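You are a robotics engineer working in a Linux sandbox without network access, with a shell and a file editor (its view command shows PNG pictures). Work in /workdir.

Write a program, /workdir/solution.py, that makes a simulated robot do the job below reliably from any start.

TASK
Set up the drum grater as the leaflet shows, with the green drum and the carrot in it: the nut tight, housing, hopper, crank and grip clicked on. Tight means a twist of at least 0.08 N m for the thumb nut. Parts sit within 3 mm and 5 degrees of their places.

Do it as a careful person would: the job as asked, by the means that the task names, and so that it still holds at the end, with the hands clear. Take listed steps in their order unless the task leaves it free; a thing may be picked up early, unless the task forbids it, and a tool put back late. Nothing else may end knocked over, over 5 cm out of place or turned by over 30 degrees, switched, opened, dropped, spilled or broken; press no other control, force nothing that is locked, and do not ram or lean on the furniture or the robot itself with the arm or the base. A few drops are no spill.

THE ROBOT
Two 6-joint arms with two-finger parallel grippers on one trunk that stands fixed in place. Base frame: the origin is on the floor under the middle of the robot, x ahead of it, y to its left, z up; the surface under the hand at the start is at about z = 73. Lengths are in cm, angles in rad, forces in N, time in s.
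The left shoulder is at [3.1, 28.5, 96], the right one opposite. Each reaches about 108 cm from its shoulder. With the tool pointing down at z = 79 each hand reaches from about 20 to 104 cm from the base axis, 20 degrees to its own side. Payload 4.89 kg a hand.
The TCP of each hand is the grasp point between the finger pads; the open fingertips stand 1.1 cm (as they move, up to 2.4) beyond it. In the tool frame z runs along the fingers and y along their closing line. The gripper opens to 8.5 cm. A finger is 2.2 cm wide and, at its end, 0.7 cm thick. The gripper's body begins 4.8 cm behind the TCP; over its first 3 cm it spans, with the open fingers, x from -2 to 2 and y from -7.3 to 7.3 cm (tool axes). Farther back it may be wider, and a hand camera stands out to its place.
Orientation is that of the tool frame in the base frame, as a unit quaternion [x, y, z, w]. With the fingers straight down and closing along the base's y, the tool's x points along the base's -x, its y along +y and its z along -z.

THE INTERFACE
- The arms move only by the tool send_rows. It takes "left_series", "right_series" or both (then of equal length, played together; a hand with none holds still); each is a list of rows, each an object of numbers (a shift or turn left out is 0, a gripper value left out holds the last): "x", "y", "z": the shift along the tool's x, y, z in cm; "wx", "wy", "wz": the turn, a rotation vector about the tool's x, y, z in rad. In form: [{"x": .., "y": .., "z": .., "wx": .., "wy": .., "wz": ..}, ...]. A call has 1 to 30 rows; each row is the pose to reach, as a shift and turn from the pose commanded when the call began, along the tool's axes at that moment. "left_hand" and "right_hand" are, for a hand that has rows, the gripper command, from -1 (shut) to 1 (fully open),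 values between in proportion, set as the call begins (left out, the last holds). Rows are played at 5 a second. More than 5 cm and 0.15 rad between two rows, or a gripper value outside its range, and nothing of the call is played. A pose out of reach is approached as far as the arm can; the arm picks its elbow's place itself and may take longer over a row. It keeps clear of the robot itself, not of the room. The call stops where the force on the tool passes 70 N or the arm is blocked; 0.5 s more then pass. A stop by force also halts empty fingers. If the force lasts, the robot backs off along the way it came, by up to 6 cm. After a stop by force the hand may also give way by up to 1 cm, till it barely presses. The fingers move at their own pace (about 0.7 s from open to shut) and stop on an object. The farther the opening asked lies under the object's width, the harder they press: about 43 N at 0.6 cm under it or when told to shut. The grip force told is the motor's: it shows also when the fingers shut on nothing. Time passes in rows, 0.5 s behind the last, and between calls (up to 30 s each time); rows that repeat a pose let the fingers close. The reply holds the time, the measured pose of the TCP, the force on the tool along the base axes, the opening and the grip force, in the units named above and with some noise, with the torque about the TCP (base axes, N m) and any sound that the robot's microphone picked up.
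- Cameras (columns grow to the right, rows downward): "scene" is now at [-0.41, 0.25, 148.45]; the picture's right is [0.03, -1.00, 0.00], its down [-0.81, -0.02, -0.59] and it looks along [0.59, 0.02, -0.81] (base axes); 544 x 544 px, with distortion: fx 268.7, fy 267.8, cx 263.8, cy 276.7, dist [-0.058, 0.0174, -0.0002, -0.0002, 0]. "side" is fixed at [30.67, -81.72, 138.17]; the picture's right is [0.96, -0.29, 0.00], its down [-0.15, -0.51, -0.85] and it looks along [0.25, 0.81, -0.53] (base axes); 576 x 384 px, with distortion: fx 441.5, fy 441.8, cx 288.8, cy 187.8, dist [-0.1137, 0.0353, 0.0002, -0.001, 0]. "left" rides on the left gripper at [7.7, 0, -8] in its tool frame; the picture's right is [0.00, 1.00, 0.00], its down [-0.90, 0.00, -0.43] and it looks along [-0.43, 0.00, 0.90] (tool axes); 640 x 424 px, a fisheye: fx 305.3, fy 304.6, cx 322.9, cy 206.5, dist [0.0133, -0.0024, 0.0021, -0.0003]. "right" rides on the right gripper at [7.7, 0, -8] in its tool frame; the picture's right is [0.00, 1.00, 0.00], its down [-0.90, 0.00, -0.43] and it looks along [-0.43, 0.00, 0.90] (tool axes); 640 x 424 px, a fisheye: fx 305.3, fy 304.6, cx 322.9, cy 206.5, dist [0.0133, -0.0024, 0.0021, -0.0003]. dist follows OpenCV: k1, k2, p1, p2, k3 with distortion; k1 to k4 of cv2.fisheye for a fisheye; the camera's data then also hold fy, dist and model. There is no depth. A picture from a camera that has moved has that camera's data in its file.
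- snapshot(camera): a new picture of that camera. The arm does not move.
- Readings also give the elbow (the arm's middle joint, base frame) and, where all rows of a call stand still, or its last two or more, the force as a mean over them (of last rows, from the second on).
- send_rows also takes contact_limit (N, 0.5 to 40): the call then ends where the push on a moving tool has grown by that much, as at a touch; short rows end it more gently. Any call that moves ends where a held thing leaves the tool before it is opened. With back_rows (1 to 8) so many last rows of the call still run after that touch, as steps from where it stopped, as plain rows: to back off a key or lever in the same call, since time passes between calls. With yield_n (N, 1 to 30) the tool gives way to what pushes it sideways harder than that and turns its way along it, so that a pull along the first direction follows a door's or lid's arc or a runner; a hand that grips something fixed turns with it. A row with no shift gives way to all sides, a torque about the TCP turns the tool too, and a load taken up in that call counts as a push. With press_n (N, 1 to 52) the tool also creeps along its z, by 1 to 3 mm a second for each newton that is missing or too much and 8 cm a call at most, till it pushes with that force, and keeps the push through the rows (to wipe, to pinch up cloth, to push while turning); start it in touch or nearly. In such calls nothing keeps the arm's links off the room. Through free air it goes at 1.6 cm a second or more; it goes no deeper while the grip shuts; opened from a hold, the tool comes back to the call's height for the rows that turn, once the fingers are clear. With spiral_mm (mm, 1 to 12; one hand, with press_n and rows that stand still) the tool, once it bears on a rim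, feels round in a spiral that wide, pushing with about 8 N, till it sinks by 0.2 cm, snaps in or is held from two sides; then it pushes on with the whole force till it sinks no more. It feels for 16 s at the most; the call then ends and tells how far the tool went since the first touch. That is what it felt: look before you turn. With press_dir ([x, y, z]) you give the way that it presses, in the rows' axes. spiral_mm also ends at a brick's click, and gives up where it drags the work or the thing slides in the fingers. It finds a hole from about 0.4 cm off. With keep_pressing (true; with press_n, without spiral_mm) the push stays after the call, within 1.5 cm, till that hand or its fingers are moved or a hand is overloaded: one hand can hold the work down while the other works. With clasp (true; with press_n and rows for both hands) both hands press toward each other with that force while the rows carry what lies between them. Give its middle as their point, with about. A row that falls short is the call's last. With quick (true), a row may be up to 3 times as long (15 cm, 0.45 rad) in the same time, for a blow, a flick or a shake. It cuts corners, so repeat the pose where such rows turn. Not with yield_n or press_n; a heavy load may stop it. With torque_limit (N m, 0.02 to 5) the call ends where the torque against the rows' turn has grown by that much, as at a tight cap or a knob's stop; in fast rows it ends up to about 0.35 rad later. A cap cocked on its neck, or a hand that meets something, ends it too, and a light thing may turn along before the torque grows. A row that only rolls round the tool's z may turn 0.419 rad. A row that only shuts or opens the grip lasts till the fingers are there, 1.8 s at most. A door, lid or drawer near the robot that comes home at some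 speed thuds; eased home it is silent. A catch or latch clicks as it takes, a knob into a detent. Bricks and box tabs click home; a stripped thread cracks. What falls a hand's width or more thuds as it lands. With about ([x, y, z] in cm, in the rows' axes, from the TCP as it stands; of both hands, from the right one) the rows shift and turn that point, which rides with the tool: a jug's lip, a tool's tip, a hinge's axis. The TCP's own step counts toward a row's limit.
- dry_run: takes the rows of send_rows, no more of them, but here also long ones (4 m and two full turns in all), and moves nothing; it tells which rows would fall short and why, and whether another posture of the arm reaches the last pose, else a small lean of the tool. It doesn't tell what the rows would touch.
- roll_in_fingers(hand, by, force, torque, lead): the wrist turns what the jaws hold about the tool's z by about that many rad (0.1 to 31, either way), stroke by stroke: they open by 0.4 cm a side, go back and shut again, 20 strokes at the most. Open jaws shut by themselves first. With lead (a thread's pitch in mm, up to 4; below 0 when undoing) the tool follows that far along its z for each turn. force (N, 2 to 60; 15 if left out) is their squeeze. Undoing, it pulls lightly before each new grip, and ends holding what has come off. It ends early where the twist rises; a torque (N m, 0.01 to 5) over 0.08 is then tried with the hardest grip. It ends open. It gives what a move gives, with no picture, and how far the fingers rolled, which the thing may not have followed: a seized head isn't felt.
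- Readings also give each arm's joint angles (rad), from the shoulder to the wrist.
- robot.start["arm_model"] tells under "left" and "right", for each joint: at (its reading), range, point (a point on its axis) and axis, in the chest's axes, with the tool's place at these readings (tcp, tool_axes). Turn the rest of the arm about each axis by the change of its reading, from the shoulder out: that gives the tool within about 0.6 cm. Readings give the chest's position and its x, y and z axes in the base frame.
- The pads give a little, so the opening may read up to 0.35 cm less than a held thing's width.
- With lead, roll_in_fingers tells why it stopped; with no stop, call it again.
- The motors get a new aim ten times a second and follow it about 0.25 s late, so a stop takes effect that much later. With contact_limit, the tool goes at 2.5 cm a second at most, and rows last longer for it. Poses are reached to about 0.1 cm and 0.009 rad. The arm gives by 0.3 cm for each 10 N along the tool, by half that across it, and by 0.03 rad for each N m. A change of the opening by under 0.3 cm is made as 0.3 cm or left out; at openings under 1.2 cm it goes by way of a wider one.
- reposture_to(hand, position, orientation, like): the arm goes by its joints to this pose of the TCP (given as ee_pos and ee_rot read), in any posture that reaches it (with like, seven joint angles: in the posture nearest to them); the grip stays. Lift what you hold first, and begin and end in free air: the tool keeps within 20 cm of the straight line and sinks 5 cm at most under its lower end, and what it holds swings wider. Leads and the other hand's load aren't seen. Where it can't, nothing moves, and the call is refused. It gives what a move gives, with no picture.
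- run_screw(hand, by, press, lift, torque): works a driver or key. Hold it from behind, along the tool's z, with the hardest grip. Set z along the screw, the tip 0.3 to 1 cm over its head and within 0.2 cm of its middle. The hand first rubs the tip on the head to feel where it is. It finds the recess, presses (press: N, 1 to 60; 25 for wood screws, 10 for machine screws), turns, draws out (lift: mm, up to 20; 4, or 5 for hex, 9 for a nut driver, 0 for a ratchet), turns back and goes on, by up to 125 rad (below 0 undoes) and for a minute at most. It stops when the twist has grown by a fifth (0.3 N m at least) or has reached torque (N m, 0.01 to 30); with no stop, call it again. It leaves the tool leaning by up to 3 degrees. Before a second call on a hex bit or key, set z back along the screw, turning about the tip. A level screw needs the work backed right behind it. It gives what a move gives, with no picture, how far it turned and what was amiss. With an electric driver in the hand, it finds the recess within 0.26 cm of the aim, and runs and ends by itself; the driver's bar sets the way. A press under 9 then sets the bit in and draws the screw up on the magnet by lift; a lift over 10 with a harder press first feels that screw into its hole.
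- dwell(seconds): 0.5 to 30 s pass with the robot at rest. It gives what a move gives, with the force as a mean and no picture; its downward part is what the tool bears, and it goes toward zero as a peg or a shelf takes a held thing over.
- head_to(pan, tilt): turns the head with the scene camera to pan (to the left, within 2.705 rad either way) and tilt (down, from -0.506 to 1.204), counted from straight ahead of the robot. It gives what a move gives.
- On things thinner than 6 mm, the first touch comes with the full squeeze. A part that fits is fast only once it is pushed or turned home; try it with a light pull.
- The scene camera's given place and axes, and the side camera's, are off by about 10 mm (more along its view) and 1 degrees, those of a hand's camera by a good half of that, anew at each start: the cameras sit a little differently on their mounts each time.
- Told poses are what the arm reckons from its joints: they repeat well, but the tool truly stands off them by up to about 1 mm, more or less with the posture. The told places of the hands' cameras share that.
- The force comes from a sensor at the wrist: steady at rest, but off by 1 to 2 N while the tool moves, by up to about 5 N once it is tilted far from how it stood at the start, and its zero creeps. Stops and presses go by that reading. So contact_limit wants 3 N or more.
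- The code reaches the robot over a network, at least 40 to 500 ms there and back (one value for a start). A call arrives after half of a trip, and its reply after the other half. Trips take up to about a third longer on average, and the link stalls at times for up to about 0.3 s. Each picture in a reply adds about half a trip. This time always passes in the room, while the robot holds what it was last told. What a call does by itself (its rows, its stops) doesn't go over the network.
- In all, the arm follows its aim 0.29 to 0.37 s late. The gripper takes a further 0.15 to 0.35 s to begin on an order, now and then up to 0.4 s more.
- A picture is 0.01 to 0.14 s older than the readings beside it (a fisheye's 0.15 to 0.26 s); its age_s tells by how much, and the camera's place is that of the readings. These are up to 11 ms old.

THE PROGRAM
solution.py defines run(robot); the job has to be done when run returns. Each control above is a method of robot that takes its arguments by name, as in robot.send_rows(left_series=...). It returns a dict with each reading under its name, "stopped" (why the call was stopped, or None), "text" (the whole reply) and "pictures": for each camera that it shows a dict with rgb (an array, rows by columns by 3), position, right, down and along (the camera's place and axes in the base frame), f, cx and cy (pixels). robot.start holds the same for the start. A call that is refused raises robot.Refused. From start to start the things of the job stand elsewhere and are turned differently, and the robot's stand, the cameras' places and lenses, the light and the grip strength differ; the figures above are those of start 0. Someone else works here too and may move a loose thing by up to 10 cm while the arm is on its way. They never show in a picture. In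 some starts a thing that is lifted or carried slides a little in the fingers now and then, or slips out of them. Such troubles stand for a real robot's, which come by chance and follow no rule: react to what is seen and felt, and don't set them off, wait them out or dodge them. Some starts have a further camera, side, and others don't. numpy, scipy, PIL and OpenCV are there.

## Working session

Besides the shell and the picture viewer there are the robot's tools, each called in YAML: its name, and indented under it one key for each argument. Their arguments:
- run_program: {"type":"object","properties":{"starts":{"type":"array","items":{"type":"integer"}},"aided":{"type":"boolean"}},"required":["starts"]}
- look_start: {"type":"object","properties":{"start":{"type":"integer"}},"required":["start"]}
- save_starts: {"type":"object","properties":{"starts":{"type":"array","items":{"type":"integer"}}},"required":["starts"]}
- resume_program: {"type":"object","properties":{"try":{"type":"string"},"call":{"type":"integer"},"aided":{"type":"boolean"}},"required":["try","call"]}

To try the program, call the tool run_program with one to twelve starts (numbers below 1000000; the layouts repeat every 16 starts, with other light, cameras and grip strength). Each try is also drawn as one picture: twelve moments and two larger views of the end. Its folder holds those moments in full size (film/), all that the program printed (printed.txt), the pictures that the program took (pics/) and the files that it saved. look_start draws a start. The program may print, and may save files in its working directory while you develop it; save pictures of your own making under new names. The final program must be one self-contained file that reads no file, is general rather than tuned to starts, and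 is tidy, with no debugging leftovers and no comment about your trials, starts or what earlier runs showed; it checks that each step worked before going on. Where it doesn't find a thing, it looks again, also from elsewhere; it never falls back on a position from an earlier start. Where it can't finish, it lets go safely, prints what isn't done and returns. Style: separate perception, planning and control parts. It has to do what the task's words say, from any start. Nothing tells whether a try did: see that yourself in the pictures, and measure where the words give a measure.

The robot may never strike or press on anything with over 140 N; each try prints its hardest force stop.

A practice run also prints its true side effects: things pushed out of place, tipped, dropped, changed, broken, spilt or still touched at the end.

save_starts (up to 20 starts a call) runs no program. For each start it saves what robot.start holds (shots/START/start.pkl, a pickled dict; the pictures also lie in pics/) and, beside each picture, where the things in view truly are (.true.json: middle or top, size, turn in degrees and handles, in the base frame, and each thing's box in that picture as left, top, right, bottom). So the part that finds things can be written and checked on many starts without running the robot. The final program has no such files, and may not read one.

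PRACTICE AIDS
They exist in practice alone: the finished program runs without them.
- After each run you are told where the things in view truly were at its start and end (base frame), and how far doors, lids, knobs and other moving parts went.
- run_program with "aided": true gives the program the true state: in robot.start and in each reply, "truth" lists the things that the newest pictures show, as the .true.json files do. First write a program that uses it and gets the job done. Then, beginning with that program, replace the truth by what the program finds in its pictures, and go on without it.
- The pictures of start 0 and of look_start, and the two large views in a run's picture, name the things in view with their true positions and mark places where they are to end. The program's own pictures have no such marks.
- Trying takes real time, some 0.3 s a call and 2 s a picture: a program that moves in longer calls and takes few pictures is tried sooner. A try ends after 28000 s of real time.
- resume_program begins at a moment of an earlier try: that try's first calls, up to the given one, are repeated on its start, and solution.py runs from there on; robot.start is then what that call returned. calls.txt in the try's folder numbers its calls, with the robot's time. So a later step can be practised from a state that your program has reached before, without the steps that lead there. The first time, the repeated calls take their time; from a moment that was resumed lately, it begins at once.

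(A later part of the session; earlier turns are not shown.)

run_program:
  starts: [65,66,67,71,74,75]

```text
start 65: the program ran to its end; ended at 2222 s after 972 calls; force stops 1, the hardest at 70 N; side effects: none; picture: runs/059_start65/film.png
truly, at the start (base frame, cm): catch bowl middle [38.6, 14.6, 76.2], turned -55.0 degrees; green grating drum middle [49.9, 29.6, 78.2], turned 107.0 degrees; white bush middle [53.0, -35.8, 75.0], turned 154.0 degrees; carrot piece middle [65.2, 38.8, 76.0], turned 52.0 degrees; wooden pusher middle [40.4, 4.3, 78.4], turned 62.0 degrees; grater housing middle [67.5, -8.3, 77.0], turned -145.0 degrees; grater crank middle [51.9, -28.1, 76.4], turned -90.0 degrees; thumb nut middle [71.8, 1.3, 73.9], turned -11.0 degrees; black crank grip middle [35.4, -18.8, 75.3], turned 102.0 degrees; grater hopper middle [52.2, -19.5, 76.0], turned 93.0 degrees; grater stand middle [56.4, 2.5, 78.6], turned -90.0 degrees; grey parts board middle [51.9, 3.0, 74.9], turned -90.0 degrees; stock pot lid middle [85.4, -50.0, 94.4], turned -78.0 degrees; yellow grating drum middle [40.4, 29.6, 78.2], turned 169.0 degrees; stock pot middle [85.4, -50.0, 82.6], turned -78.0 degrees; grater leaflet middle [87.5, 24.6, 86.3], turned -92.0 degrees
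truly, at the end (base frame, cm): catch bowl middle [56.6, 4.3, 78.2], turned -66.0 degrees; green grating drum middle [57.2, -3.1, 86.3], turned 4.0 degrees; white bush middle [57.5, -6.4, 86.3], turned -176.0 degrees; carrot piece middle [57.3, -1.9, 90.7], turned 18.0 degrees; wooden pusher middle [40.4, 4.3, 78.4], turned 62.0 degrees; grater housing middle [57.2, -2.1, 88.0], turned -86.0 degrees; grater crank middle [58.7, -8.6, 83.4], turned 4.0 degrees; thumb nut middle [57.7, -9.4, 86.3], turned -176.0 degrees; black crank grip middle [59.8, -9.7, 80.3], turned -176.0 degrees; grater hopper middle [57.1, -1.9, 95.3], turned 94.0 degrees; grey parts board middle [51.9, 3.0, 74.9], turned -90.0 degrees; grater stand middle [56.9, 2.1, 78.6], turned -86.0 degrees; yellow grating drum middle [40.4, 29.6, 78.2], turned 174.0 degrees
 poses}, **options)
           ~~~~~~~~~~~~~~~~~~^^^^^^^^^^^^^^^^^^^^^^^^^^
  File "solution.py", line 1832, in play_together
    reply = self.note(self.robot.send_rows(**options))
                      ~~~~~~~~~~~~~~~~~~~~^^^^^^^^^^^
  File "solution.py", line 2989, in call
    if time.time()-T0>CAP: raise TimeoutError('cap')
                           ^^^^^^^^^^^^^^^^^^^^^^^^^
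TimeoutError: cap

real 2310 cpu 184

start 66: the program ran to its end; ended at 904 s after 428 calls; force stops 0; side effects: none; picture: runs/059_start66/film.png
truly, at the start (base frame, cm): catch bowl middle [77.8, 25.6, 76.2], turned 122.0 degrees; green grating drum middle [59.9, 29.6, 78.2], turned 104.0 degrees; white bush middle [48.0, 4.3, 75.0], turned -32.0 degrees; carrot piece middle [68.1, 36.9, 76.0], turned 63.0 degrees; wooden pusher middle [76.2, 38.2, 78.4], turned -36.0 degrees; grater housing middle [72.0, -21.2, 77.0], turned -107.0 degrees; grater crank middle [61.9, -28.1, 76.4], turned -90.0 degrees; thumb nut middle [81.6, -5.2, 73.9], turned -145.0 degrees; black crank grip middle [47.9, -10.4, 75.3], turned 170.0 degrees; grater hopper middle [54.3, -31.8, 76.0], turned 54.0 degrees; yellow grating drum middle [50.4, 29.6, 78.2], turned 167.0 degrees; stock pot lid middle [95.4, -50.0, 94.4], turned -78.0 degrees; grater leaflet middle [97.2, 24.0, 86.3], turned -94.0 degrees; stock pot middle [95.4, -50.0, 82.6], turned -78.0 degrees; grater stand middle [66.4, 2.5, 78.6], turned -90.0 degrees; grey parts board middle [61.9, 3.0, 74.9], turned -90.0 degrees
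truly, at the end (base frame, cm): catch bowl middle [66.4, 5.5, 77.8], turned 112.0 degrees; green grating drum middle [66.4, -2.7, 86.3], turned -105.0 degrees; white bush middle [66.4, -6.3, 86.3], turned 2.0 degrees; carrot piece middle [68.1, 36.9, 76.0], turned 63.0 degrees; wooden pusher middle [76.2, 38.2, 78.4], turned -36.0 degrees; grater housing middle [66.4, -1.8, 88.0], turned -90.0 degrees; grater crank middle [66.5, -12.4, 78.1], turned 95.0 degrees; thumb nut middle [81.6, -5.2, 73.9], turned -145.0 degrees; black crank grip middle [48.0, -10.4, 75.3], turned 170.0 degrees; grater hopper middle [54.3, -31.8, 76.0], turned 54.0 degrees; grater leaflet middle [97.2, 24.0, 86.3], turned -94.0 degrees; yellow grating drum middle [50.4, 29.6, 78.2], turned 170.0 degrees
       ~~~~~^^^^^^^^^^^
  File "solution.py", line 2894, in step
    self.recover(name, afresh=setbacks.count(setbacks[-1]) % 2 == 0)
    ~~~~~~~~~~~~^^^^^^^^^^^^^^^^^^^^^^^^^^^^^^^^^^^^^^^^^^^^^^^^^^^^
  File "solution.py", line 3069, in rec
    if CUR['recs'].count(name)>MAXREC: raise TimeoutError('enough')
                                       ^^^^^^^^^^^^^^^^^^^^^^^^^^^^
TimeoutError: enough

real 989 cpu 138

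start 67: the program ran to its end; ended at 1059 s after 486 calls; force stops 0; side effects: none; picture: runs/059_start67/film.png
truly, at the start (base frame, cm): catch bowl middle [43.8, 6.9, 76.2], turned 33.0 degrees; green grating drum middle [54.9, 24.6, 78.2], turned 113.0 degrees; white bush middle [52.1, -27.2, 75.0], turned -88.0 degrees; carrot piece middle [61.4, 10.2, 76.0], turned -144.0 degrees; wooden pusher middle [70.8, -1.7, 78.4], turned 75.0 degrees; grater housing middle [47.1, -8.0, 77.0], turned 5.0 degrees; grater crank middle [56.9, -33.1, 76.4], turned -90.0 degrees; thumb nut middle [58.6, -18.1, 75.1], turned 31.0 degrees; black crank grip middle [43.1, -23.7, 75.3], turned -158.0 degrees; grater hopper middle [76.3, -20.0, 75.6], turned 82.0 degrees; stock pot lid middle [90.4, -55.0, 94.4], turned -78.0 degrees; grater stand middle [61.4, -2.5, 78.6], turned -90.0 degrees; grey parts board middle [56.9, -2.0, 74.9], turned -90.0 degrees; yellow grating drum middle [45.4, 24.6, 78.2], turned 167.0 degrees; stock pot middle [90.4, -55.0, 82.6], turned -78.0 degrees
truly, at the end (base frame, cm): catch bowl middle [60.4, -0.4, 78.3], turned -5.0 degrees; green grating drum middle [61.4, -7.7, 86.3], turned 179.0 degrees; white bush middle [61.4, -12.0, 86.2], turned 177.0 degrees; carrot piece middle [61.4, 10.1, 76.0], turned -145.0 degrees; wooden pusher middle [70.8, -1.7, 78.4], turned 75.0 degrees; grater housing middle [61.4, -6.8, 87.9], turned -91.0 degrees; grater crank middle [66.6, 16.9, 75.6], turned 1.0 degrees; thumb nut middle [58.6, -18.1, 75.1], turned 31.0 degrees; black crank grip middle [43.1, -23.8, 75.3], turned -158.0 degrees; grater hopper middle [76.5, -20.0, 75.6], turned 84.0 degrees; grater stand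 middle [61.4, -2.5, 78.6], turned -90.0 degrees; grey parts board middle [56.9, -2.0, 74.9], turned -90.0 degrees; yellow grating drum middle [45.4, 24.6, 78.2], turned 163.0 degrees; grater leaflet middle [94.8, 20.4, 86.3], turned -91.0 degrees
       ~~~~~^^^^^^^^^^^
  File "solution.py", line 2894, in step
    self.recover(name, afresh=setbacks.count(setbacks[-1]) % 2 == 0)
    ~~~~~~~~~~~~^^^^^^^^^^^^^^^^^^^^^^^^^^^^^^^^^^^^^^^^^^^^^^^^^^^^
  File "solution.py", line 3069, in rec
    if CUR['recs'].count(name)>MAXREC: raise TimeoutError('enough')
                                       ^^^^^^^^^^^^^^^^^^^^^^^^^^^^
TimeoutError: enough

real 1219 cpu 107

start 71: the program ran to its end; ended at 1246 s after 587 calls; force stops 0; side effects: none; picture: runs/059_start71/film.png
truly, at the start (base frame, cm): catch bowl middle [66.0, 14.7, 76.2], turned 113.0 degrees; green grating drum middle [54.9, 24.6, 78.2], turned 104.0 degrees; white bush middle [59.0, -42.2, 75.0], turned -17.0 degrees; carrot piece middle [52.2, 0.8, 76.0], turned 64.0 degrees; wooden pusher middle [69.2, 33.7, 78.4], turned 157.0 degrees; grater housing middle [60.3, -21.3, 77.0], turned 150.0 degrees; grater crank middle [56.9, -33.1, 76.4], turned -90.0 degrees; thumb nut middle [70.0, -8.1, 75.1], turned -117.0 degrees; black crank grip middle [41.7, 2.0, 75.3], turned -91.0 degrees; grater hopper middle [41.9, -36.0, 76.0], turned -91.0 degrees; yellow grating drum middle [45.4, 24.6, 78.2], turned 166.0 degrees; grey parts board middle [56.9, -2.0, 74.9], turned -90.0 degrees; grater stand middle [61.4, -2.5, 78.6], turned -90.0 degrees; grater leaflet middle [91.4, 19.1, 86.3], turned -91.0 degrees
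truly, at the end (base frame, cm): catch bowl middle [61.4, 0.4, 77.8], turned 103.0 degrees; green grating drum middle [61.4, -7.6, 86.3], turned -177.0 degrees; white bush middle [61.4, -11.1, 86.3], turned 0.0 degrees; carrot piece middle [61.3, -6.5, 90.7], turned 45.0 degrees; wooden pusher middle [61.2, -6.6, 96.7], turned 90.0 degrees; grater housing middle [61.4, -6.8, 87.9], turned -90.0 degrees; grater crank middle [61.5, -13.3, 83.2], turned 0.0 degrees; thumb nut middle [61.4, -14.0, 86.3], turned -180.0 degrees; black crank grip middle [61.7, -14.4, 79.9], turned 0.0 degrees; grater hopper middle [61.4, -6.6, 95.3], turned 0.0 degrees; yellow grating drum middle [45.4, 24.7, 78.2], turned -180.0 degrees
real 1432 cpu 138

start 74: the program ran to its end; ended at 745 s after 324 calls; force stops 0; side effects: none; picture: runs/059_start74/film.png
truly, at the start (base frame, cm): catch bowl middle [49.2, 1.9, 76.2], turned 9.0 degrees; green grating drum middle [59.9, 29.6, 78.2], turned 106.0 degrees; white bush middle [44.3, -13.7, 75.0], turned -81.0 degrees; carrot piece middle [45.8, 15.9, 76.0], turned 8.0 degrees; wooden pusher middle [77.6, 28.3, 78.4], turned -100.0 degrees; grater housing middle [73.7, -12.0, 77.0], turned -98.0 degrees; grater crank middle [61.9, -28.1, 76.4], turned -90.0 degrees; thumb nut middle [48.0, -6.8, 75.1], turned -168.0 degrees; black crank grip middle [61.7, -36.4, 75.3], turned -110.0 degrees; grater hopper middle [70.7, -34.1, 76.0], turned -147.0 degrees; stock pot lid middle [95.4, -50.0, 94.4], turned -78.0 degrees; yellow grating drum middle [50.4, 29.6, 78.2], turned 168.0 degrees; stock pot middle [95.4, -50.0, 82.6], turned -78.0 degrees; grater stand middle [66.4, 2.5, 78.6], turned -90.0 degrees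; grey parts board middle [61.9, 3.0, 74.9], turned -90.0 degrees
truly, at the end (base frame, cm): catch bowl middle [66.4, 5.5, 77.8], turned -14.0 degrees; green grating drum middle [66.4, -2.7, 86.3], turned 177.0 degrees; white bush middle [66.4, -6.7, 86.2], turned -177.0 degrees; carrot piece middle [45.8, 15.9, 76.0], turned 8.0 degrees; wooden pusher middle [77.6, 28.3, 78.4], turned -100.0 degrees; grater housing middle [66.4, -1.8, 88.0], turned -90.0 degrees; grater crank middle [66.4, -10.9, 78.3], turned 88.0 degrees; thumb nut middle [48.0, -6.8, 75.1], turned -168.0 degrees; black crank grip middle [61.7, -36.5, 75.3], turned -110.0 degrees; grater hopper middle [70.7, -34.1, 76.0], turned -147.0 degrees; yellow grating drum middle [50.4, 29.6, 78.2], turned 171.0 degrees; grater stand middle [66.4, 2.5, 78.6], turned -90.0 degrees; grey parts board middle [61.9, 3.0, 74.9], turned -90.0 degrees; stock pot lid middle [95.4, -50.0, 94.4], turned -78.0 degrees; stock pot middle [95.4, -50.0, 82.6], turned -78.0 degrees
       ~~~~~^^^^^^^^^^^
  File "solution.py", line 2894, in step
    self.recover(name, afresh=setbacks.count(setbacks[-1]) % 2 == 0)
    ~~~~~~~~~~~~^^^^^^^^^^^^^^^^^^^^^^^^^^^^^^^^^^^^^^^^^^^^^^^^^^^^
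  File "solution.py", line 3069, in rec
    if CUR['recs'].count(name)>MAXREC: raise TimeoutError('enough')
                                       ^^^^^^^^^^^^^^^^^^^^^^^^^^^^
TimeoutError: enough

real 832 cpu 115

start 75: the program ran to its end; ended at 1417 s after 675 calls; force stops 0; side effects: none; picture: runs/059_start75/film.png
truly, at the start (base frame, cm): catch bowl middle [81.4, 32.6, 76.2], turned -134.0 degrees; green grating drum middle [69.9, 29.6, 78.2], turned 118.0 degrees; white bush middle [56.6, -7.6, 75.0], turned 94.0 degrees; carrot piece middle [95.0, -2.7, 74.4], turned 88.0 degrees; wooden pusher middle [72.1, 17.4, 78.4], turned -45.0 degrees; grater housing middle [90.8, -8.9, 76.8], turned 119.0 degrees; grater crank middle [71.9, -28.1, 76.4], turned -90.0 degrees; thumb nut middle [64.9, -33.1, 75.1], turned 143.0 degrees; black crank grip middle [64.8, -27.1, 75.3], turned 71.0 degrees; grater hopper middle [87.6, -27.8, 76.0], turned -174.0 degrees; yellow grating drum middle [60.4, 29.6, 78.2], turned 169.0 degrees; grater stand middle [76.4, 2.5, 78.6], turned -90.0 degrees; grey parts board middle [71.9, 3.0, 74.9], turned -90.0 degrees; grater leaflet middle [105.6, 26.7, 86.3], turned -93.0 degrees
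truly, at the end (base frame, cm): catch bowl middle [76.4, 5.5, 77.8], turned -157.0 degrees; green grating drum middle [76.4, -2.8, 86.3], turned 180.0 degrees; white bush middle [76.4, -6.1, 86.3], turned 0.0 degrees; carrot piece middle [76.6, -1.2, 95.9], turned -59.0 degrees; wooden pusher middle [72.1, 17.4, 78.4], turned -45.0 degrees; grater housing middle [76.4, -1.8, 87.9], turned -90.0 degrees; grater crank middle [76.4, -8.4, 83.2], turned 6.0 degrees; thumb nut middle [76.4, -9.1, 86.3], turned 0.0 degrees; black crank grip middle [76.4, -9.5, 79.9], turned -8.0 degrees; grater hopper middle [76.4, -1.6, 95.3], turned 180.0 degrees; grater stand middle [76.4, 2.4, 78.6], turned -90.0 degrees; grey parts board middle [71.9, 3.0, 74.9], turned -90.0 degrees; yellow grating drum middle [60.4, 29.6, 78.2], turned 172.0 degrees; grater leaflet middle [105.6, 26.7, 86.3], turned -93.0 degrees; stock pot middle [105.4, -50.0, 82.6], turned -78.0 degrees; stock pot lid middle [105.4, -50.0, 94.4], turned -78.0 degrees
       ~~~~~^^^^^^^^^^^
  File "solution.py", line 2894, in step
    self.recover(name, afresh=setbacks.count(setbacks[-1]) % 2 == 0)
    ~~~~~~~~~~~~^^^^^^^^^^^^^^^^^^^^^^^^^^^^^^^^^^^^^^^^^^^^^^^^^^^^
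  File "solution.py", line 3069, in rec
    if CUR['recs'].count(name)>MAXREC: raise TimeoutError('enough')
                                       ^^^^^^^^^^^^^^^^^^^^^^^^^^^^
TimeoutError: enough

real 1556 cpu 185
```

```bash
cd /workdir; for s in 66 74 67 75 65 71; do echo "=== $s"; grep -v "^  #\|^ fitted\|^ stand\|swing\|^ held\|^ confirm\|^ advanced\|^ picked\|^ slid in\|^ seated\|^   \|^  File\|^Trace\|^$" runs/059_start$s/log.txt | cut -c1-150 | grep -v "^ SEATED .* True\|^ CLICK .* True\|^== rec" | sed 's/np.str_//g; s/np.float64//g' | tail -n +3; done | head -330
```

```text
=== 66
DROP PLAN {'housing': (('close'), 0.48131443392611123), 'bush': (('close'), 0.71578902282537), 'crank': (('close'), 0.56563988484
== housing after call 61 real 180 cpu 35
 examine housing im11 q 0.68 moved [-0.01 -0.08  0.06] [-0.5  0.   0.1] at [19.43  7.11  3.1 ]
 fit_slid 1 views unslid 0.52 slid 0.53 by [ 0.03 -0.    0.04] [-0. -1.  0.] gap 4.000
 fit_slid 2 views unslid 0.51 slid 0.54 by [-0.12 -0.02  0.14] [1. 1. 1.] gap 4.000
 HANDED OVER by right True
 INJECTED DROP housing close [-0.3 -0.  16.8]
housing: the housing did not go into its seat
 HUNTED housing [-0.503 -0.017 12.266] [ 0.006 -0.002  1.   ]
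 CLICK housing False grip force 34.100 0.000
 CLICK housing False grip force 1.000 0.200
 PRESSED HOME housing False
== drum after call 140 real 332 cpu 44
 examine drum im31 q 0.72 moved [-0.03  0.04 -0.02] [-3.5 -0.1 -0.1] at [-38.02  -6.42   3.96]
== bush after call 168 real 397 cpu 49
 examine bush im43 q 0.85 moved [-0.03 -0.01  0.06] [-0.2  0.4  0. ] at [ -6.3  -18.42   0.05]
 fit_slid 1 views unslid 0.46 slid 0.64 by [-0.03 -0.12  0.06] [ 1. -1.  0.] gap 3.190
 INJECTED DROP bush close [ 8.2 -0.  12.2]
bush: the bush did not go into its seat
 HUNTED bush [5.364 3.984 0.798] [ 0.826 -0.054  0.561]
 examine bush im53 q 0.73 moved [ 0.02 -0.07  0.1 ] [ 0.3 -0.3 -0.3] at [5.39 3.92 0.89]
 fit_slid 1 views unslid 0.44 slid 0.63 by [ 0.04 -0.12  0.05] [ 0. -1.  0.] gap 3.190
 fit_slid 1 views unslid 0.53 slid 0.66 by [ 0.12 -0.1  -0.17] [0. 4. 0.] gap 3.190
== crank after call 260 real 636 cpu 67
 examine crank im65 q 0.60 moved [-0.   -0.06 -0.  ] [1.9 0.7 0. ] at [22.99 -4.53  0.82]
 fit_slid 1 views unslid 0.51 slid 0.62 by [-0.13 -0.02  0.22] [2. 7. 1.] gap 1.960
 SLID crank im69 q 0.62 moved [0.09 0.03 0.02] [ 0.3 -7.2 -2.4] at [11.74  0.1  12.04]
crank: the crank has slid in the fingers
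 fit_slid 2 views unslid 0.49 slid 0.58 by [0.08 0.01 0.06] [ 0. -4. -0.] gap 1.960
 FOUND crank im70 q 0.56 moved [-15.75 -13.8   11.43] [  1.7 -39.4  -0.8] at [ -5.41 -13.76  21.68]
 fit_slid 1 views unslid 0.45 slid 0.59 by [ 0.12  0.   -0.14] [2. 2. 2.] gap 1.960
 fit_slid 1 views unslid 0.45 slid 0.60 by [ 0.31  0.   -0.32] [ 2. -4.  2.] gap 1.960
 INJECTED DROP crank close [9.4 0.1 9.1]
crank: the crank did not go into its seat
 HUNTED crank [ 28.259 -13.902   8.988] [-0.89  -0.026 -0.456]
 examine crank im78 q 0.40 moved [ 0.46  2.34 -1.44] [-34.7 -42.3 156.1] at [ 27.53 -13.13   6.86]
crank: the fingers missed the crank
crank: the crank was moved
 HUNTED crank [-54.524  23.403   2.402] [-0.256  0.967 -0.013]
crank: the crank was moved
 HUNTED crank [-59.888  22.622   1.158] [ 0.384 -0.907  0.172]
crank: the crank was moved
 HUNTED crank [-55.773  16.784   4.007] [-0.251  0.452 -0.856]
crank: the crank was moved
TimeoutError: enough
=== 74
DROP PLAN {'housing': (('near'), 0.7681598145359602), 'drum': (('travel'), 0.6672070998869799), 'crank': (('close'), 0.7447454588
== housing after call 61 real 178 cpu 35
 examine housing im11 q 0.83 moved [-0.   -0.01  0.04] [-0.7  0.3  0.1] at [10.03  8.84  3.06]
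 fit_slid 1 views unslid 0.50 slid 0.54 by [-0.06 -0.02  0.01] [ 0. -1. -0.] gap 4.000
 HANDED OVER by right True
 INJECTED DROP housing near [-0.2 -0.  17.6]
housing: the housing has slipped out of the fingers
 HUNTED housing [-0.469 -0.045 12.351] [ 0.005 -0.002  1.   ]
== drum after call 119 real 295 cpu 42
 examine drum im25 q 0.71 moved [-0.07  0.07 -0.07] [-3.4 -0.1 -0.2] at [-38.03  -6.42   3.87]
 INJECTED DROP drum travel [-19.4  -0.9  11.2]
drum: the held thing left the tool
 HUNTED drum [-25.99   -0.787   2.885] [ 0.998 -0.042 -0.037]
 examine drum im29 q 0.69 moved [-0.    0.01  0.01] [ 1.2  0.1 -0.2] at [-25.99  -0.76   2.9 ]
== bush after call 169 real 400 cpu 52
 examine bush im41 q 0.82 moved [ 0.01 -0.08  0.03] [-0.3  0.8  0. ] at [ 11.73 -22.15   0.05]
== crank after call 197 real 491 cpu 57
 examine crank im52 q 0.73 moved [ 0.   -0.07  0.04] [ 2.2  0.6 -0. ] at [23.01 -4.54  0.85]
 fit_slid 1 views unslid 0.48 slid 0.58 by [ 0.11  0.03 -0.15] [-2.  2. -1.] gap 1.960
 fit_slid 1 views unslid 0.41 slid 0.55 by [ 0.05  0.04 -0.15] [-2.  7.  0.] gap 1.960
 SLID crank im58 q 0.55 moved [ 0.22 -0.03  0.07] [-0.5 -4.9 -0.5] at [ 9.07  0.03 12.17]
crank: the crank has slid in the fingers
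 fit_slid 2 views unslid 0.72 slid 0.72 by [ 0.05 -0.    0.05] [-1. -0. -0.] gap 1.960
 FOUND crank im59 q 0.67 moved [-12.81 -13.83  11.5 ] [  4.1 -45.8  -1.8] at [ -5.35 -13.86  21.58]
 fit_slid 1 views unslid 0.54 slid 0.59 by [ 0.12  0.02 -0.17] [-2. -0. -1.] gap 1.960
 fit_slid 1 views unslid 0.50 slid 0.62 by [ 0.06  0.02 -0.14] [-2.  3. -0.] gap 1.960
 INJECTED DROP crank close [ 8.9 -0.   9.1]
crank: the crank did not go into its seat
 HUNTED crank [  8.846 -23.739   1.197] [-0.199  0.884  0.424]
crank: the crank was moved
 HUNTED crank [-4.738  4.939  0.856] [0.281 0.923 0.261]
 examine crank im68 q 0.44 moved [ 2.66  0.68 -1.22] [ -0.8 163.4   1. ] at [-8.04  5.59  1.22]
crank: there is no way to take the crank
 examine crank im70 q 0.36 moved [ 0.96 -0.11  1.08] [  0.1 176.1 -17.6] at [-0.89  5.43  2.04]
crank: the crank was moved
crank: the crank was moved
 HUNTED crank [35.218 -8.2    6.448] [-0.924 -0.38  -0.056]
 examine crank im72 q 0.40 moved [-1.01 -0.58  0.97] [ -8.9 -30.7   5.9] at [32.62 -8.26  7.72]
crank: the crank was moved
TimeoutError: enough
=== 67
 fit_slid 1 views unslid 0.42 slid 0.74 by [-0.09 -0.1  -0.04] [-2.  0.  0.] gap 0.460
DROP PLAN {'drum': (('close'), 0.8682238028378846), 'nut': (('close'), 0.7228912846379114), 'hopper': (('near'), 0.90858447192494
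 fit_slid 1 views unslid 0.48 slid 0.81 by [-0.1  -0.1  -0.07] [-2.  0.  0.] gap 0.460
 fit_slid 1 views unslid 0.42 slid 0.80 by [-0.06 -0.07 -0.03] [-2.  0.  1.] gap 0.460
== housing after call 61 real 183 cpu 38
 examine housing im11 q 0.73 moved [-0.03  0.04 -0.07] [-0.5  0.3  0.4] at [ -0.55 -14.66   2.99]
 fit_slid 1 views unslid 0.29 slid 0.74 by [0.34 0.01 0.03] [ 0. -7. -0.] gap 3.990
 SLID housing im15 q 0.74 moved [-0.03 -0.36 -0.3 ] [-7.3  0.1 -0.1] at [-0.54 -0.54 18.83]
housing: the housing has slid in the fingers
 fit_slid 2 views unslid 0.23 slid 0.68 by [0.32 0.02 0.13] [-0. -8. -1.] gap 3.990
 FOUND housing im16 q 0.65 moved [ -4.26 -10.01  -1.02] [49.   8.8 -3.2] at [-4.98 -9.34 18.23]
== drum after call 100 real 262 cpu 44
 examine drum im25 q 0.74 moved [-0.    0.06 -0.  ] [41.6 -0.3 -0.4] at [-37.98  -6.47   3.94]
 INJECTED DROP drum close [-11.1  -0.   12.2]
drum: the drum did not go into its seat
 HUNTED drum [-19.1     5.366   2.761] [ 0.949 -0.03   0.315]
 examine drum im35 q 0.71 moved [ 0.01  0.07 -0.09] [ 2.3 -0.3  0.7] at [-19.1    5.44   2.7 ]
== bush after call 170 real 414 cpu 57
 examine bush im47 q 0.67 moved [0.01 0.01 0.01] [-0.5  0.1  0. ] at [20.21 -9.24 -0.01]
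bush: the fingers missed the bush
bush: the bush was moved
 HUNTED bush [27.808 -7.935  0.075] [-0.012 -0.071  0.997]
 examine bush im50 q 0.84 moved [-0.03  0.07 -0.08] [-0.3  4.1  0. ] at [27.72 -7.87 -0.01]
== crank after call 238 real 598 cpu 73
 examine crank im62 q 0.70 moved [-0.01  0.01  0.02] [1.8 0.9 0.2] at [22.99 -4.44  0.79]
 fit_slid 1 views unslid 0.40 slid 0.59 by [ 0.31 -0.01 -0.04] [-1. 13. -0.] gap 1.980
 SLID crank im68 q 0.59 moved [ 0.79  0.01 -0.13] [  0.  -12.7   0.6] at [ 9.17 -0.03 11.75]
crank: the crank has slid in the fingers
 fit_slid 2 views unslid 0.65 slid 0.80 by [ 0.25 -0.01  0.09] [1. 2. 0.] gap 1.980
 FOUND crank im69 q 0.73 moved [-12.98 -13.86  11.73] [  4.2 -39.3  -3.2] at [ -5.11 -13.82  21.54]
 fit_slid 1 views unslid 0.56 slid 0.60 by [ 0.08 -0.01 -0.06] [-1.  2. -0.] gap 1.980
 fit_slid 1 views unslid 0.36 slid 0.61 by [ 0.39  0.   -0.2 ] [-1. 11. -0.] gap 1.980
 SLID crank im74 q 0.61 moved [ 0.91  0.02 -0.17] [  0.1 -10.7   0.6] at [ 9.35 -0.02 11.73]
crank: the crank has slid in the fingers
 fit_slid 2 views unslid 0.45 slid 0.80 by [ 0.01 -0.02  0.31] [0. 5. 0.] gap 1.980
 FOUND crank im75 q 0.73 moved [-13.   -13.74  11.68] [  4.6 -47.1  -3.3] at [ -5.12 -13.71  21.05]
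 examine crank im78 q 0.60 moved [-0.06  0.01 -0.09] [-0.2  0.1  0.3] at [-26.17   1.12  -0.1 ]
 fit_slid 1 views unslid 0.52 slid 0.54 by [ 0.39 -0.01 -0.77] [-0. -1. -0.] gap 1.980
 fit_slid 1 views unslid 0.54 slid 0.54 by [ 0.62 -0.01 -0.98] [ 1.  6. -0.] gap 1.980
crank: the crank did not go into its seat
 fit_slid 2 views unslid 0.72 slid 0.74 by [ 0.04  0.05 -0.12] [ 0.  0. -0.] gap 1.980
 FOUND crank im87 q 0.63 moved [-14.4  -11.03  13.79] [ 76.6 -65.6  60.7] at [ -4.42 -13.91  21.21]
 fit_slid 1 views unslid 0.58 slid 0.57 by [-0.05 -0.01 -0.04] [-1.  1. -0.] gap 1.980
 fit_slid 1 views unslid 0.54 slid 0.57 by [-2.6   0.05  0.37] [-0. 48. -1.] gap 1.980
crank: the crank did not go into its seat
 fit_slid 2 views unslid 0.74 slid 0.74 by [ 0.01  0.01 -0.03] [0. 1. 0.] gap 1.980
 FOUND crank im94 q 0.65 moved [-14.44 -10.77  13.77] [ 77.  -64.7  60.8] at [ -4.43 -13.81  21.24]
 fit_slid 1 views unslid 0.65 slid 0.70 by [-0.11  0.03  0.2 ] [ 1. -1.  0.] gap 1.980
 examine crank im97 q 0.62 moved [ 0.    0.05 -0.15] [-0.1  0.4 -0. ] at [-26.14   1.17  -0.13]
 fit_slid 1 views unslid 0.55 slid 0.56 by [ 0.12  0.01 -0.39] [ 0.  1. -1.] gap 1.980
 fit_slid 1 views unslid 0.51 slid 0.54 by [ 0.65  0.   -1.04] [0. 8. 1.] gap 1.980
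crank: the crank did not go into its seat
 fit_slid 2 views unslid 0.75 slid 0.78 by [ 0.03  0.05 -0.14] [0. 0. 0.] gap 1.980
 FOUND crank im106 q 0.67 moved [-14.45 -10.78  13.92] [ 77.3 -65.5  61.8] at [ -4.39 -13.79  21.26]
 fit_slid 1 views unslid 0.58 slid 0.57 by [-0.07 -0.   -0.05] [0. 0. 0.] gap 1.980
 fit_slid 1 views unslid 0.54 slid 0.53 by [-0.38  0.01  0.34] [-0. -1.  0.] gap 1.980
crank: the crank did not go into its seat
 fit_slid 2 views unslid 0.67 slid 0.73 by [-0.01  0.03 -0.13] [1. 3. 0.] gap 1.980
 FOUND crank im113 q 0.64 moved [-14.51 -10.99  13.98] [ 74.9 -62.9  63. ] at [ -4.38 -13.93  21.41]
 fit_slid 1 views unslid 0.64 slid 0.66 by [-0.12  0.    0.12] [ 0. -1.  0.] gap 1.980
 examine crank im116 q 0.67 moved [-0.01  0.08 -0.09] [0.1 0.1 0.3] at [-26.1    1.2   -0.06]
crank: stopped in row 5 (right hand): the held thing left the tool; the commanded pose is now the measured one
TimeoutError: enough
=== 75
DROP PLAN {'bush': (('travel'), 0.9335944441802846), 'grip': (('near'), 0.8402312886003842), 'hopper': (('near'), 0.4525883595628
== housing after call 62 real 166 cpu 35
 examine housing im11 q 0.59 moved [ 0.06 -0.02  0.06] [-0.5 -0.5  0.5] at [ 7.91 13.22  3.15]
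 fit_slid 2 views unslid 0.49 slid 0.53 by [-0.17  0.    0.22] [-0.  0.  0.] gap 3.680
 fit_slid 2 views unslid 0.54 slid 0.55 by [-0.15  0.01 -0.13] [-1. -0. -0.] gap 4.000
 HANDED OVER by right True
 fit_slid 1 views unslid 0.42 slid 0.57 by [-0.02 -0.04 -0.26] [ 0. -0. -1.] gap 4.000
 fit_slid 1 views unslid 0.41 slid 0.56 by [-0.   -0.04 -0.25] [ 0. -0. -1.] gap 4.000
== drum after call 105 real 252 cpu 45
 examine drum im26 q 0.68 moved [-0.04  0.06 -0.03] [-6.  -0.6 -0.4] at [-38.03  -6.44   3.95]
== bush after call 134 real 326 cpu 50
 examine bush im38 q 0.87 moved [-0.04 -0.03 -0.05] [ 0.5 -0.7 -0. ] at [  5.57 -19.82  -0.02]
 INJECTED DROP bush travel [11.  -2.7 12.3]
bush: the held thing left the tool
 HUNTED bush [ 6.328 -1.761  0.133] [0.067 0.262 0.963]
 examine bush im43 q 0.74 moved [ 0.22 -0.07 -0.02] [ -3.8 -15.3  -0. ] at [ 6.75 -1.88  0.08]
== crank after call 205 real 531 cpu 69
 examine crank im55 q 0.68 moved [ 0.03 -0.07  0.02] [ 2.2  0.3 -0. ] at [23.02 -4.57  0.84]
 fit_slid 1 views unslid 0.51 slid 0.56 by [ 0.1   0.03 -0.13] [1. 1. 1.] gap 1.950
 fit_slid 1 views unslid 0.51 slid 0.59 by [ 0.64  0.03 -0.62] [-0. -2. -0.] gap 1.950
 SLID crank im61 q 0.59 moved [ 0.73 -0.03 -0.24] [-0.   2.4  0.3] at [ 9.97  0.01 12.1 ]
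crank: the crank has slid in the fingers
 fit_slid 2 views unslid 0.64 slid 0.75 by [-0.02  0.06 -0.01] [-1. -0. -0.] gap 1.950
 FOUND crank im62 q 0.68 moved [-13.24 -13.91  11.77] [  4.  -53.3  -1.3] at [ -5.34 -13.96  21.59]
 fit_slid 1 views unslid 0.56 slid 0.63 by [ 0.14 -0.   -0.09] [-1.  2. -0.] gap 1.950
 fit_slid 1 views unslid 0.51 slid 0.59 by [ 0.12  0.01 -0.11] [-1.  2.  0.] gap 1.950
== nut after call 276 real 725 cpu 76
 examine nut im72 q 0.82 moved [ 0.01 -0.07  0.08] [ 0.2 -1.  -0. ] at [ 31.09 -11.57   0.09]
 SCREWED True short 0.072
== grip after call 350 real 983 cpu 79
 examine grip im83 q 0.86 moved [ 0.03 -0.06  0.06] [-0.2 -0.6 -0.2] at [ 23.43 -11.02   1.06]
 INJECTED DROP grip near [11.5  0.   5.8]
grip: the grip has slipped out of the fingers
 HUNTED grip [11.513  0.089  0.901] [0.999 0.015 0.044]
 examine grip im90 q 0.86 moved [ 0.01 -0.1   0.19] [-0.   0.2  0. ] at [11.52 -0.01  1.09]
 fit_slid 1 views unslid 0.52 slid 0.72 by [ 0.15  0.08 -0.09] [-0. -0.  0.] gap 2.270
 fit_slid 1 views unslid 0.46 slid 0.66 by [ 0.28  0.09 -0.28] [-0.  1.  1.] gap 2.270
 SQUEEZED True
== hopper after call 442 real 1155 cpu 88
 examine hopper im103 q 0.70 moved [ 0.04 -0.04 -0.01] [-0.2 -0.2 -0. ] at [25.84 11.16  0.02]
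 INJECTED DROP hopper near [-0.4  0.1 26.2]
hopper: the hopper has slipped out of the fingers
 HUNTED hopper [-0.451 -0.048 19.432] [-0.001  0.001  1.   ]
== carrot after call 484 real 1206 cpu 90
 examine carrot im113 q 0.75 moved [ 0.1  -0.07  0.06] [ 0.1  0.  -0.8] at [ 0.91 20.3   0.29]
 HANDED OVER by right True
 INJECTED DROP carrot travel [-1.9 -2.3 28.7]
carrot: the held thing left the tool
 HUNTED carrot [-51.84   -5.577   0.735] [ 0.993 -0.117 -0.004]
carrot: the carrot was moved
carrot: the carrot is not to be seen
 HUNTED carrot [ 7.21  21.093 -1.339] [ 0.022 -0.06   0.998]
carrot: the carrot was moved
 HUNTED carrot [17.269 16.499  1.371] [ 0.999 -0.024  0.043]
carrot: the carrot was moved
 HUNTED carrot [12.429 15.1    0.156] [ 0.78  -0.093  0.618]
carrot: the carrot was moved
 HUNTED carrot [ 8.34  15.108  0.897] [0.971 0.014 0.24 ]
carrot: the carrot was moved
TimeoutError: enough
=== 65
DROP PLAN {'housing': (('close'), 0.5942323771273318), 'drum': (('near'), 0.6203718253247987), 'bush': (('travel'), 0.50102020996
== housing after call 61 real 171 cpu 35
 examine housing im11 q 0.63 moved [-0.02 -0.04  0.04] [ 0.2 -0.2  0. ] at [ 7.38 12.09  3.06]
 examine housing im16 q 0.69 moved [ 0.07  0.06 -0.04] [-1.1  0.2  0.3] at [-24.18   3.01   3.07]
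 fit_slid 1 views unslid 0.47 slid 0.63 by [-0.36 -0.05  0.35] [1. 1. 1.] gap 4.000
 SLID housing im19 q 0.63 moved [-0.44 -0.27  0.03] [ 0.3 -0.5 -1. ] at [-24.66   2.81   7.06]
housing: the housing has slid in the fingers
 fit_slid 2 views unslid 0.64 slid 0.68 by [-0.13 -0.01 -0.05] [ 0.  1. -0.] gap 4.000
 FOUND housing im20 q 0.67 moved [ 15.65 -17.49  13.41] [ 21.5 -39.7 -43.9] at [ -9.31 -13.62  19.36]
 INJECTED DROP housing close [-0.2  0.  16.9]
housing: the housing did not go into its seat
 fit_slid 2 views unslid 0.15 slid 0.59 by [-1.58 -0.05  2.35] [ 1. 14.  1.] gap 4.000
 FOUND housing im26 q 0.56 moved [-4.09 -9.15 -0.56] [34.4  6.1 -2. ] at [-4.96 -8.31 15.67]
== drum after call 133 real 347 cpu 47
 examine drum im35 q 0.71 moved [-0.02  0.02 -0.03] [-3.4 -0.3 -0.2] at [-37.97  -6.47   3.97]
 INJECTED DROP drum near [-14.4  -0.   12.2]
drum: the drum has slipped out of the fingers
 HUNTED drum [-21.243   0.331   2.82 ] [0.807 0.564 0.173]
 examine drum im42 q 0.68 moved [-0.   -0.03  0.03] [8.  0.  1.4] at [-21.24   0.3    2.82]
== bush after call 194 real 467 cpu 58
 examine bush im54 q 0.85 moved [-0.01 -0.02  0.  ] [ 1.  1. -0.] at [33.78 -3.43  0.02]
 INJECTED DROP bush travel [ 18.2 -10.    8.9]
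bush: the held thing left the tool
 HUNTED bush [17.482 -9.054  0.104] [0.057 0.101 0.993]
 examine bush im58 q 0.82 moved [ 0.05 -0.   -0.08] [-1.8 -6.4 -0. ] at [17.62 -9.08  0.02]
bush: the fingers missed the bush
bush: the bush was moved
 HUNTED bush [  9.137 -14.053  -0.001] [0.018 0.004 1.   ]
 examine bush im61 q 0.84 moved [ 0.02 -0.03 -0.  ] [-1.  -0.5  0. ] at [  9.17 -14.1   -0.  ]
== crank after call 285 real 690 cpu 84
 examine crank im73 q 0.63 moved [ 0.02 -0.05  0.02] [ 1.   0.2 -0. ] at [23.   -4.55  0.83]
 INJECTED DROP crank travel [17.  -8.1 10.1]
crank: the held thing left the tool
 HUNTED crank [  9.236 -10.479  -0.024] [0.029 0.029 0.999]
 examine crank im77 q 0.64 moved [ 0.01 -0.01 -0.04] [-1.8  1.5 -0.1] at [  9.21 -10.53   0.03]
 fit_slid 1 views unslid 0.47 slid 0.55 by [ 0.15 -0.   -1.32] [-0. 47. -1.] gap 2.000
 SLID crank im80 q 0.55 moved [-1.09 -0.   -0.91] [-2.5 46.5  1. ] at [  8.1  -10.67   5.78]
crank: the crank has slid in the fingers
 fit_slid 2 views unslid 0.64 slid 0.64 by [-0.06  0.01 -0.09] [ 1. -0.  0.] gap 2.000
 FOUND crank im81 q 0.48 moved [-12.3   -3.61  17.73] [  5.  -37.2  -6.5] at [ -4.37 -13.93  21.32]
 fit_slid 1 views unslid 0.49 slid 0.52 by [-0.05  0.02 -0.07] [-1. -0. -0.] gap 1.950
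 CLICK crank False grip force 33.000 32.300
 PRESSED HOME crank True
== nut after call 397 real 966 cpu 95
 examine nut im92 q 0.50 moved [ 0.01 -0.02  0.03] [ 0.2  0.1 -0. ] at [-3.29 15.39 -1.13]
 INJECTED DROP nut close [ 9.2 -0.  12.1]
nut: the nut did not catch the thread
 HUNTED nut [10.072  5.728  1.797] [ 0.042 -0.007 -0.999]
 examine nut im102 q 0.61 moved [0.03 0.01 0.04] [-2.4 -0.4  0. ] at [10.09  5.78  1.84]
 HANDED OVER by left True
nut: the nut did not catch the thread
 PRESSED HOME housing True
 HUNTED nut [14.728 -1.864  1.267] [ 0.999 -0.031  0.04 ]
 examine nut im116 q 0.73 moved [ 0.04 -0.07  0.09] [-1.2 -1.3 -0.5] at [14.77 -1.93  1.39]
 REVIEW moved
 SCREWED True short -0.058
 CLICK housing False grip force 0.000 0.100
 PRESSED HOME housing False
== grip after call 694 real 1747 cpu 130
 CLICK housing False grip force 0.000 0.100
 PRESSED HOME housing False
 examine grip im132 q 0.85 moved [ 0.01 -0.02  0.03] [ 0.2 -1.5 -0.8] at [ 15.03 -21.31   0.96]
grip: the fingers missed the grip
 PRESSED HOME housing True
grip: the fingers missed the grip
 examine grip im143 q 0.63 moved [-0.89 -2.25 -4.79] [  0.   -1.8 -19.1] at [5.08 0.85 1.07]
grip: there is no way to take the grip
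 examine grip im145 q 0.64 moved [ 0.04 -0.03 -0.02] [-0.7 -2.3 -0.5] at [5.13 0.83 0.98]
 SQUEEZED True
== hopper after call 859 real 2110 cpu 152
 examine hopper im158 q 0.76 moved [0.   0.   0.02] [ 0.1  0.1 -0. ] at [18.81 -4.56  0.04]
 INJECTED DROP hopper close [-0.6 -0.  22.5]
hopper: the hopper did not go into its seat
 HUNTED hopper [-0.113  0.714 19.448] [0.003 0.001 1.   ]
== carrot after call 904 real 2175 cpu 155
 examine carrot im170 q 0.73 moved [-0.01  0.03 -0.  ] [-0.8 -0.2  0. ] at [-40.79   8.84   0.04]
 INJECTED DROP carrot travel [-15.    9.3  19.8]
carrot: the held thing left the tool
 HUNTED carrot [-15.208   8.893   0.047] [-0.012 -0.012  1.   ]
 examine carrot im174 q 0.72 moved [-0.07  0.03 -0.02] [ 0.6  0.8 -0. ] at [-15.3    8.93   0.03]
== pusher after call 966 real 2289 cpu 176
 examine pusher im188 q 0.66 moved [ 0.04 -0.01 -0.02] [ 0.3 -0.1  0.1] at [ -6.26 -15.98   0.13]
TimeoutError: cap
=== 71
DROP PLAN {'drum': (('travel'), 0.8919753289217947), 'grip': (('near'), 0.7740670669549454), 'hopper': (('travel'), 0.80168038023
== housing after call 61 real 164 cpu 35
 examine housing im11 q 0.74 moved [-0.01 -0.    0.01] [ 0.  -0.2 -0.1] at [15.75 -1.67  3.03]
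 HANDED OVER by right True
== drum after call 106 real 245 cpu 40
 examine drum im26 q 0.70 moved [-0.01 -0.    0.08] [ 1.6 -0.2 -0.1] at [-38.    -6.51   4.03]
 INJECTED DROP drum travel [-16.    0.1  12.3]
drum: the held thing left the tool
 HUNTED drum [-22.21    0.297   2.804] [0.918 0.257 0.301]
 examine drum im31 q 0.71 moved [-0.05 -0.01 -0.04] [4.7 0.2 1.4] at [-22.26   0.3    2.75]
== bush after call 162 real 360 cpu 52
 examine bush im43 q 0.84 moved [0.01 0.01 0.02] [ 0.3  0.7 -0. ] at [35.22 -2.39  0.  ]
== crank after call 190 real 458 cpu 58
 examine crank im54 q 0.71 moved [ 0.01 -0.02 -0.03] [2.4 0.4 0. ] at [23.01 -4.5   0.75]
 fit_slid 1 views unslid 0.49 slid 0.57 by [ 0.17 -0.01 -0.24] [-1. -0.  0.] gap 1.960
 fit_slid 1 views unslid 0.52 slid 0.60 by [ 0.13 -0.01 -0.25] [1. 0. 1.] gap 1.960
== nut after call 230 real 611 cpu 62
 examine nut im65 q 0.87 moved [ 0.03 -0.02  0.06] [ 0.5 -0.2 -0. ] at [1.15 8.57 0.09]
 SCREWED True short -0.105
== grip after call 310 real 965 cpu 75
 examine grip im76 q 0.87 moved [0.01 0.03 0.03] [-0.  -0.8 -0.1] at [ -7.27 -19.72   1.09]
 INJECTED DROP grip near [11.5  0.   5.8]
grip: the grip has slipped out of the fingers
 HUNTED grip [11.712 -0.03   0.951] [ 0.999 -0.002  0.037]
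grip: the grip was moved
 HUNTED grip [17.712  1.58   0.824] [0.985 0.119 0.124]
 examine grip im85 q 0.80 moved [-0.02 -0.03  0.04] [-1.9  3.2  0.6] at [17.7   1.53  0.98]
 SQUEEZED True
== hopper after call 418 real 1159 cpu 90
 examine hopper im98 q 0.78 moved [-0.01 -0.    0.03] [-0.2  0.5  0. ] at [ 29.01 -19.5   -0.03]
 INJECTED DROP hopper travel [ 6.5 -0.4 22.9]
hopper: the held thing left the tool
 HUNTED hopper [29.258 -3.163  0.361] [ 0.177 -0.002  0.984]
```

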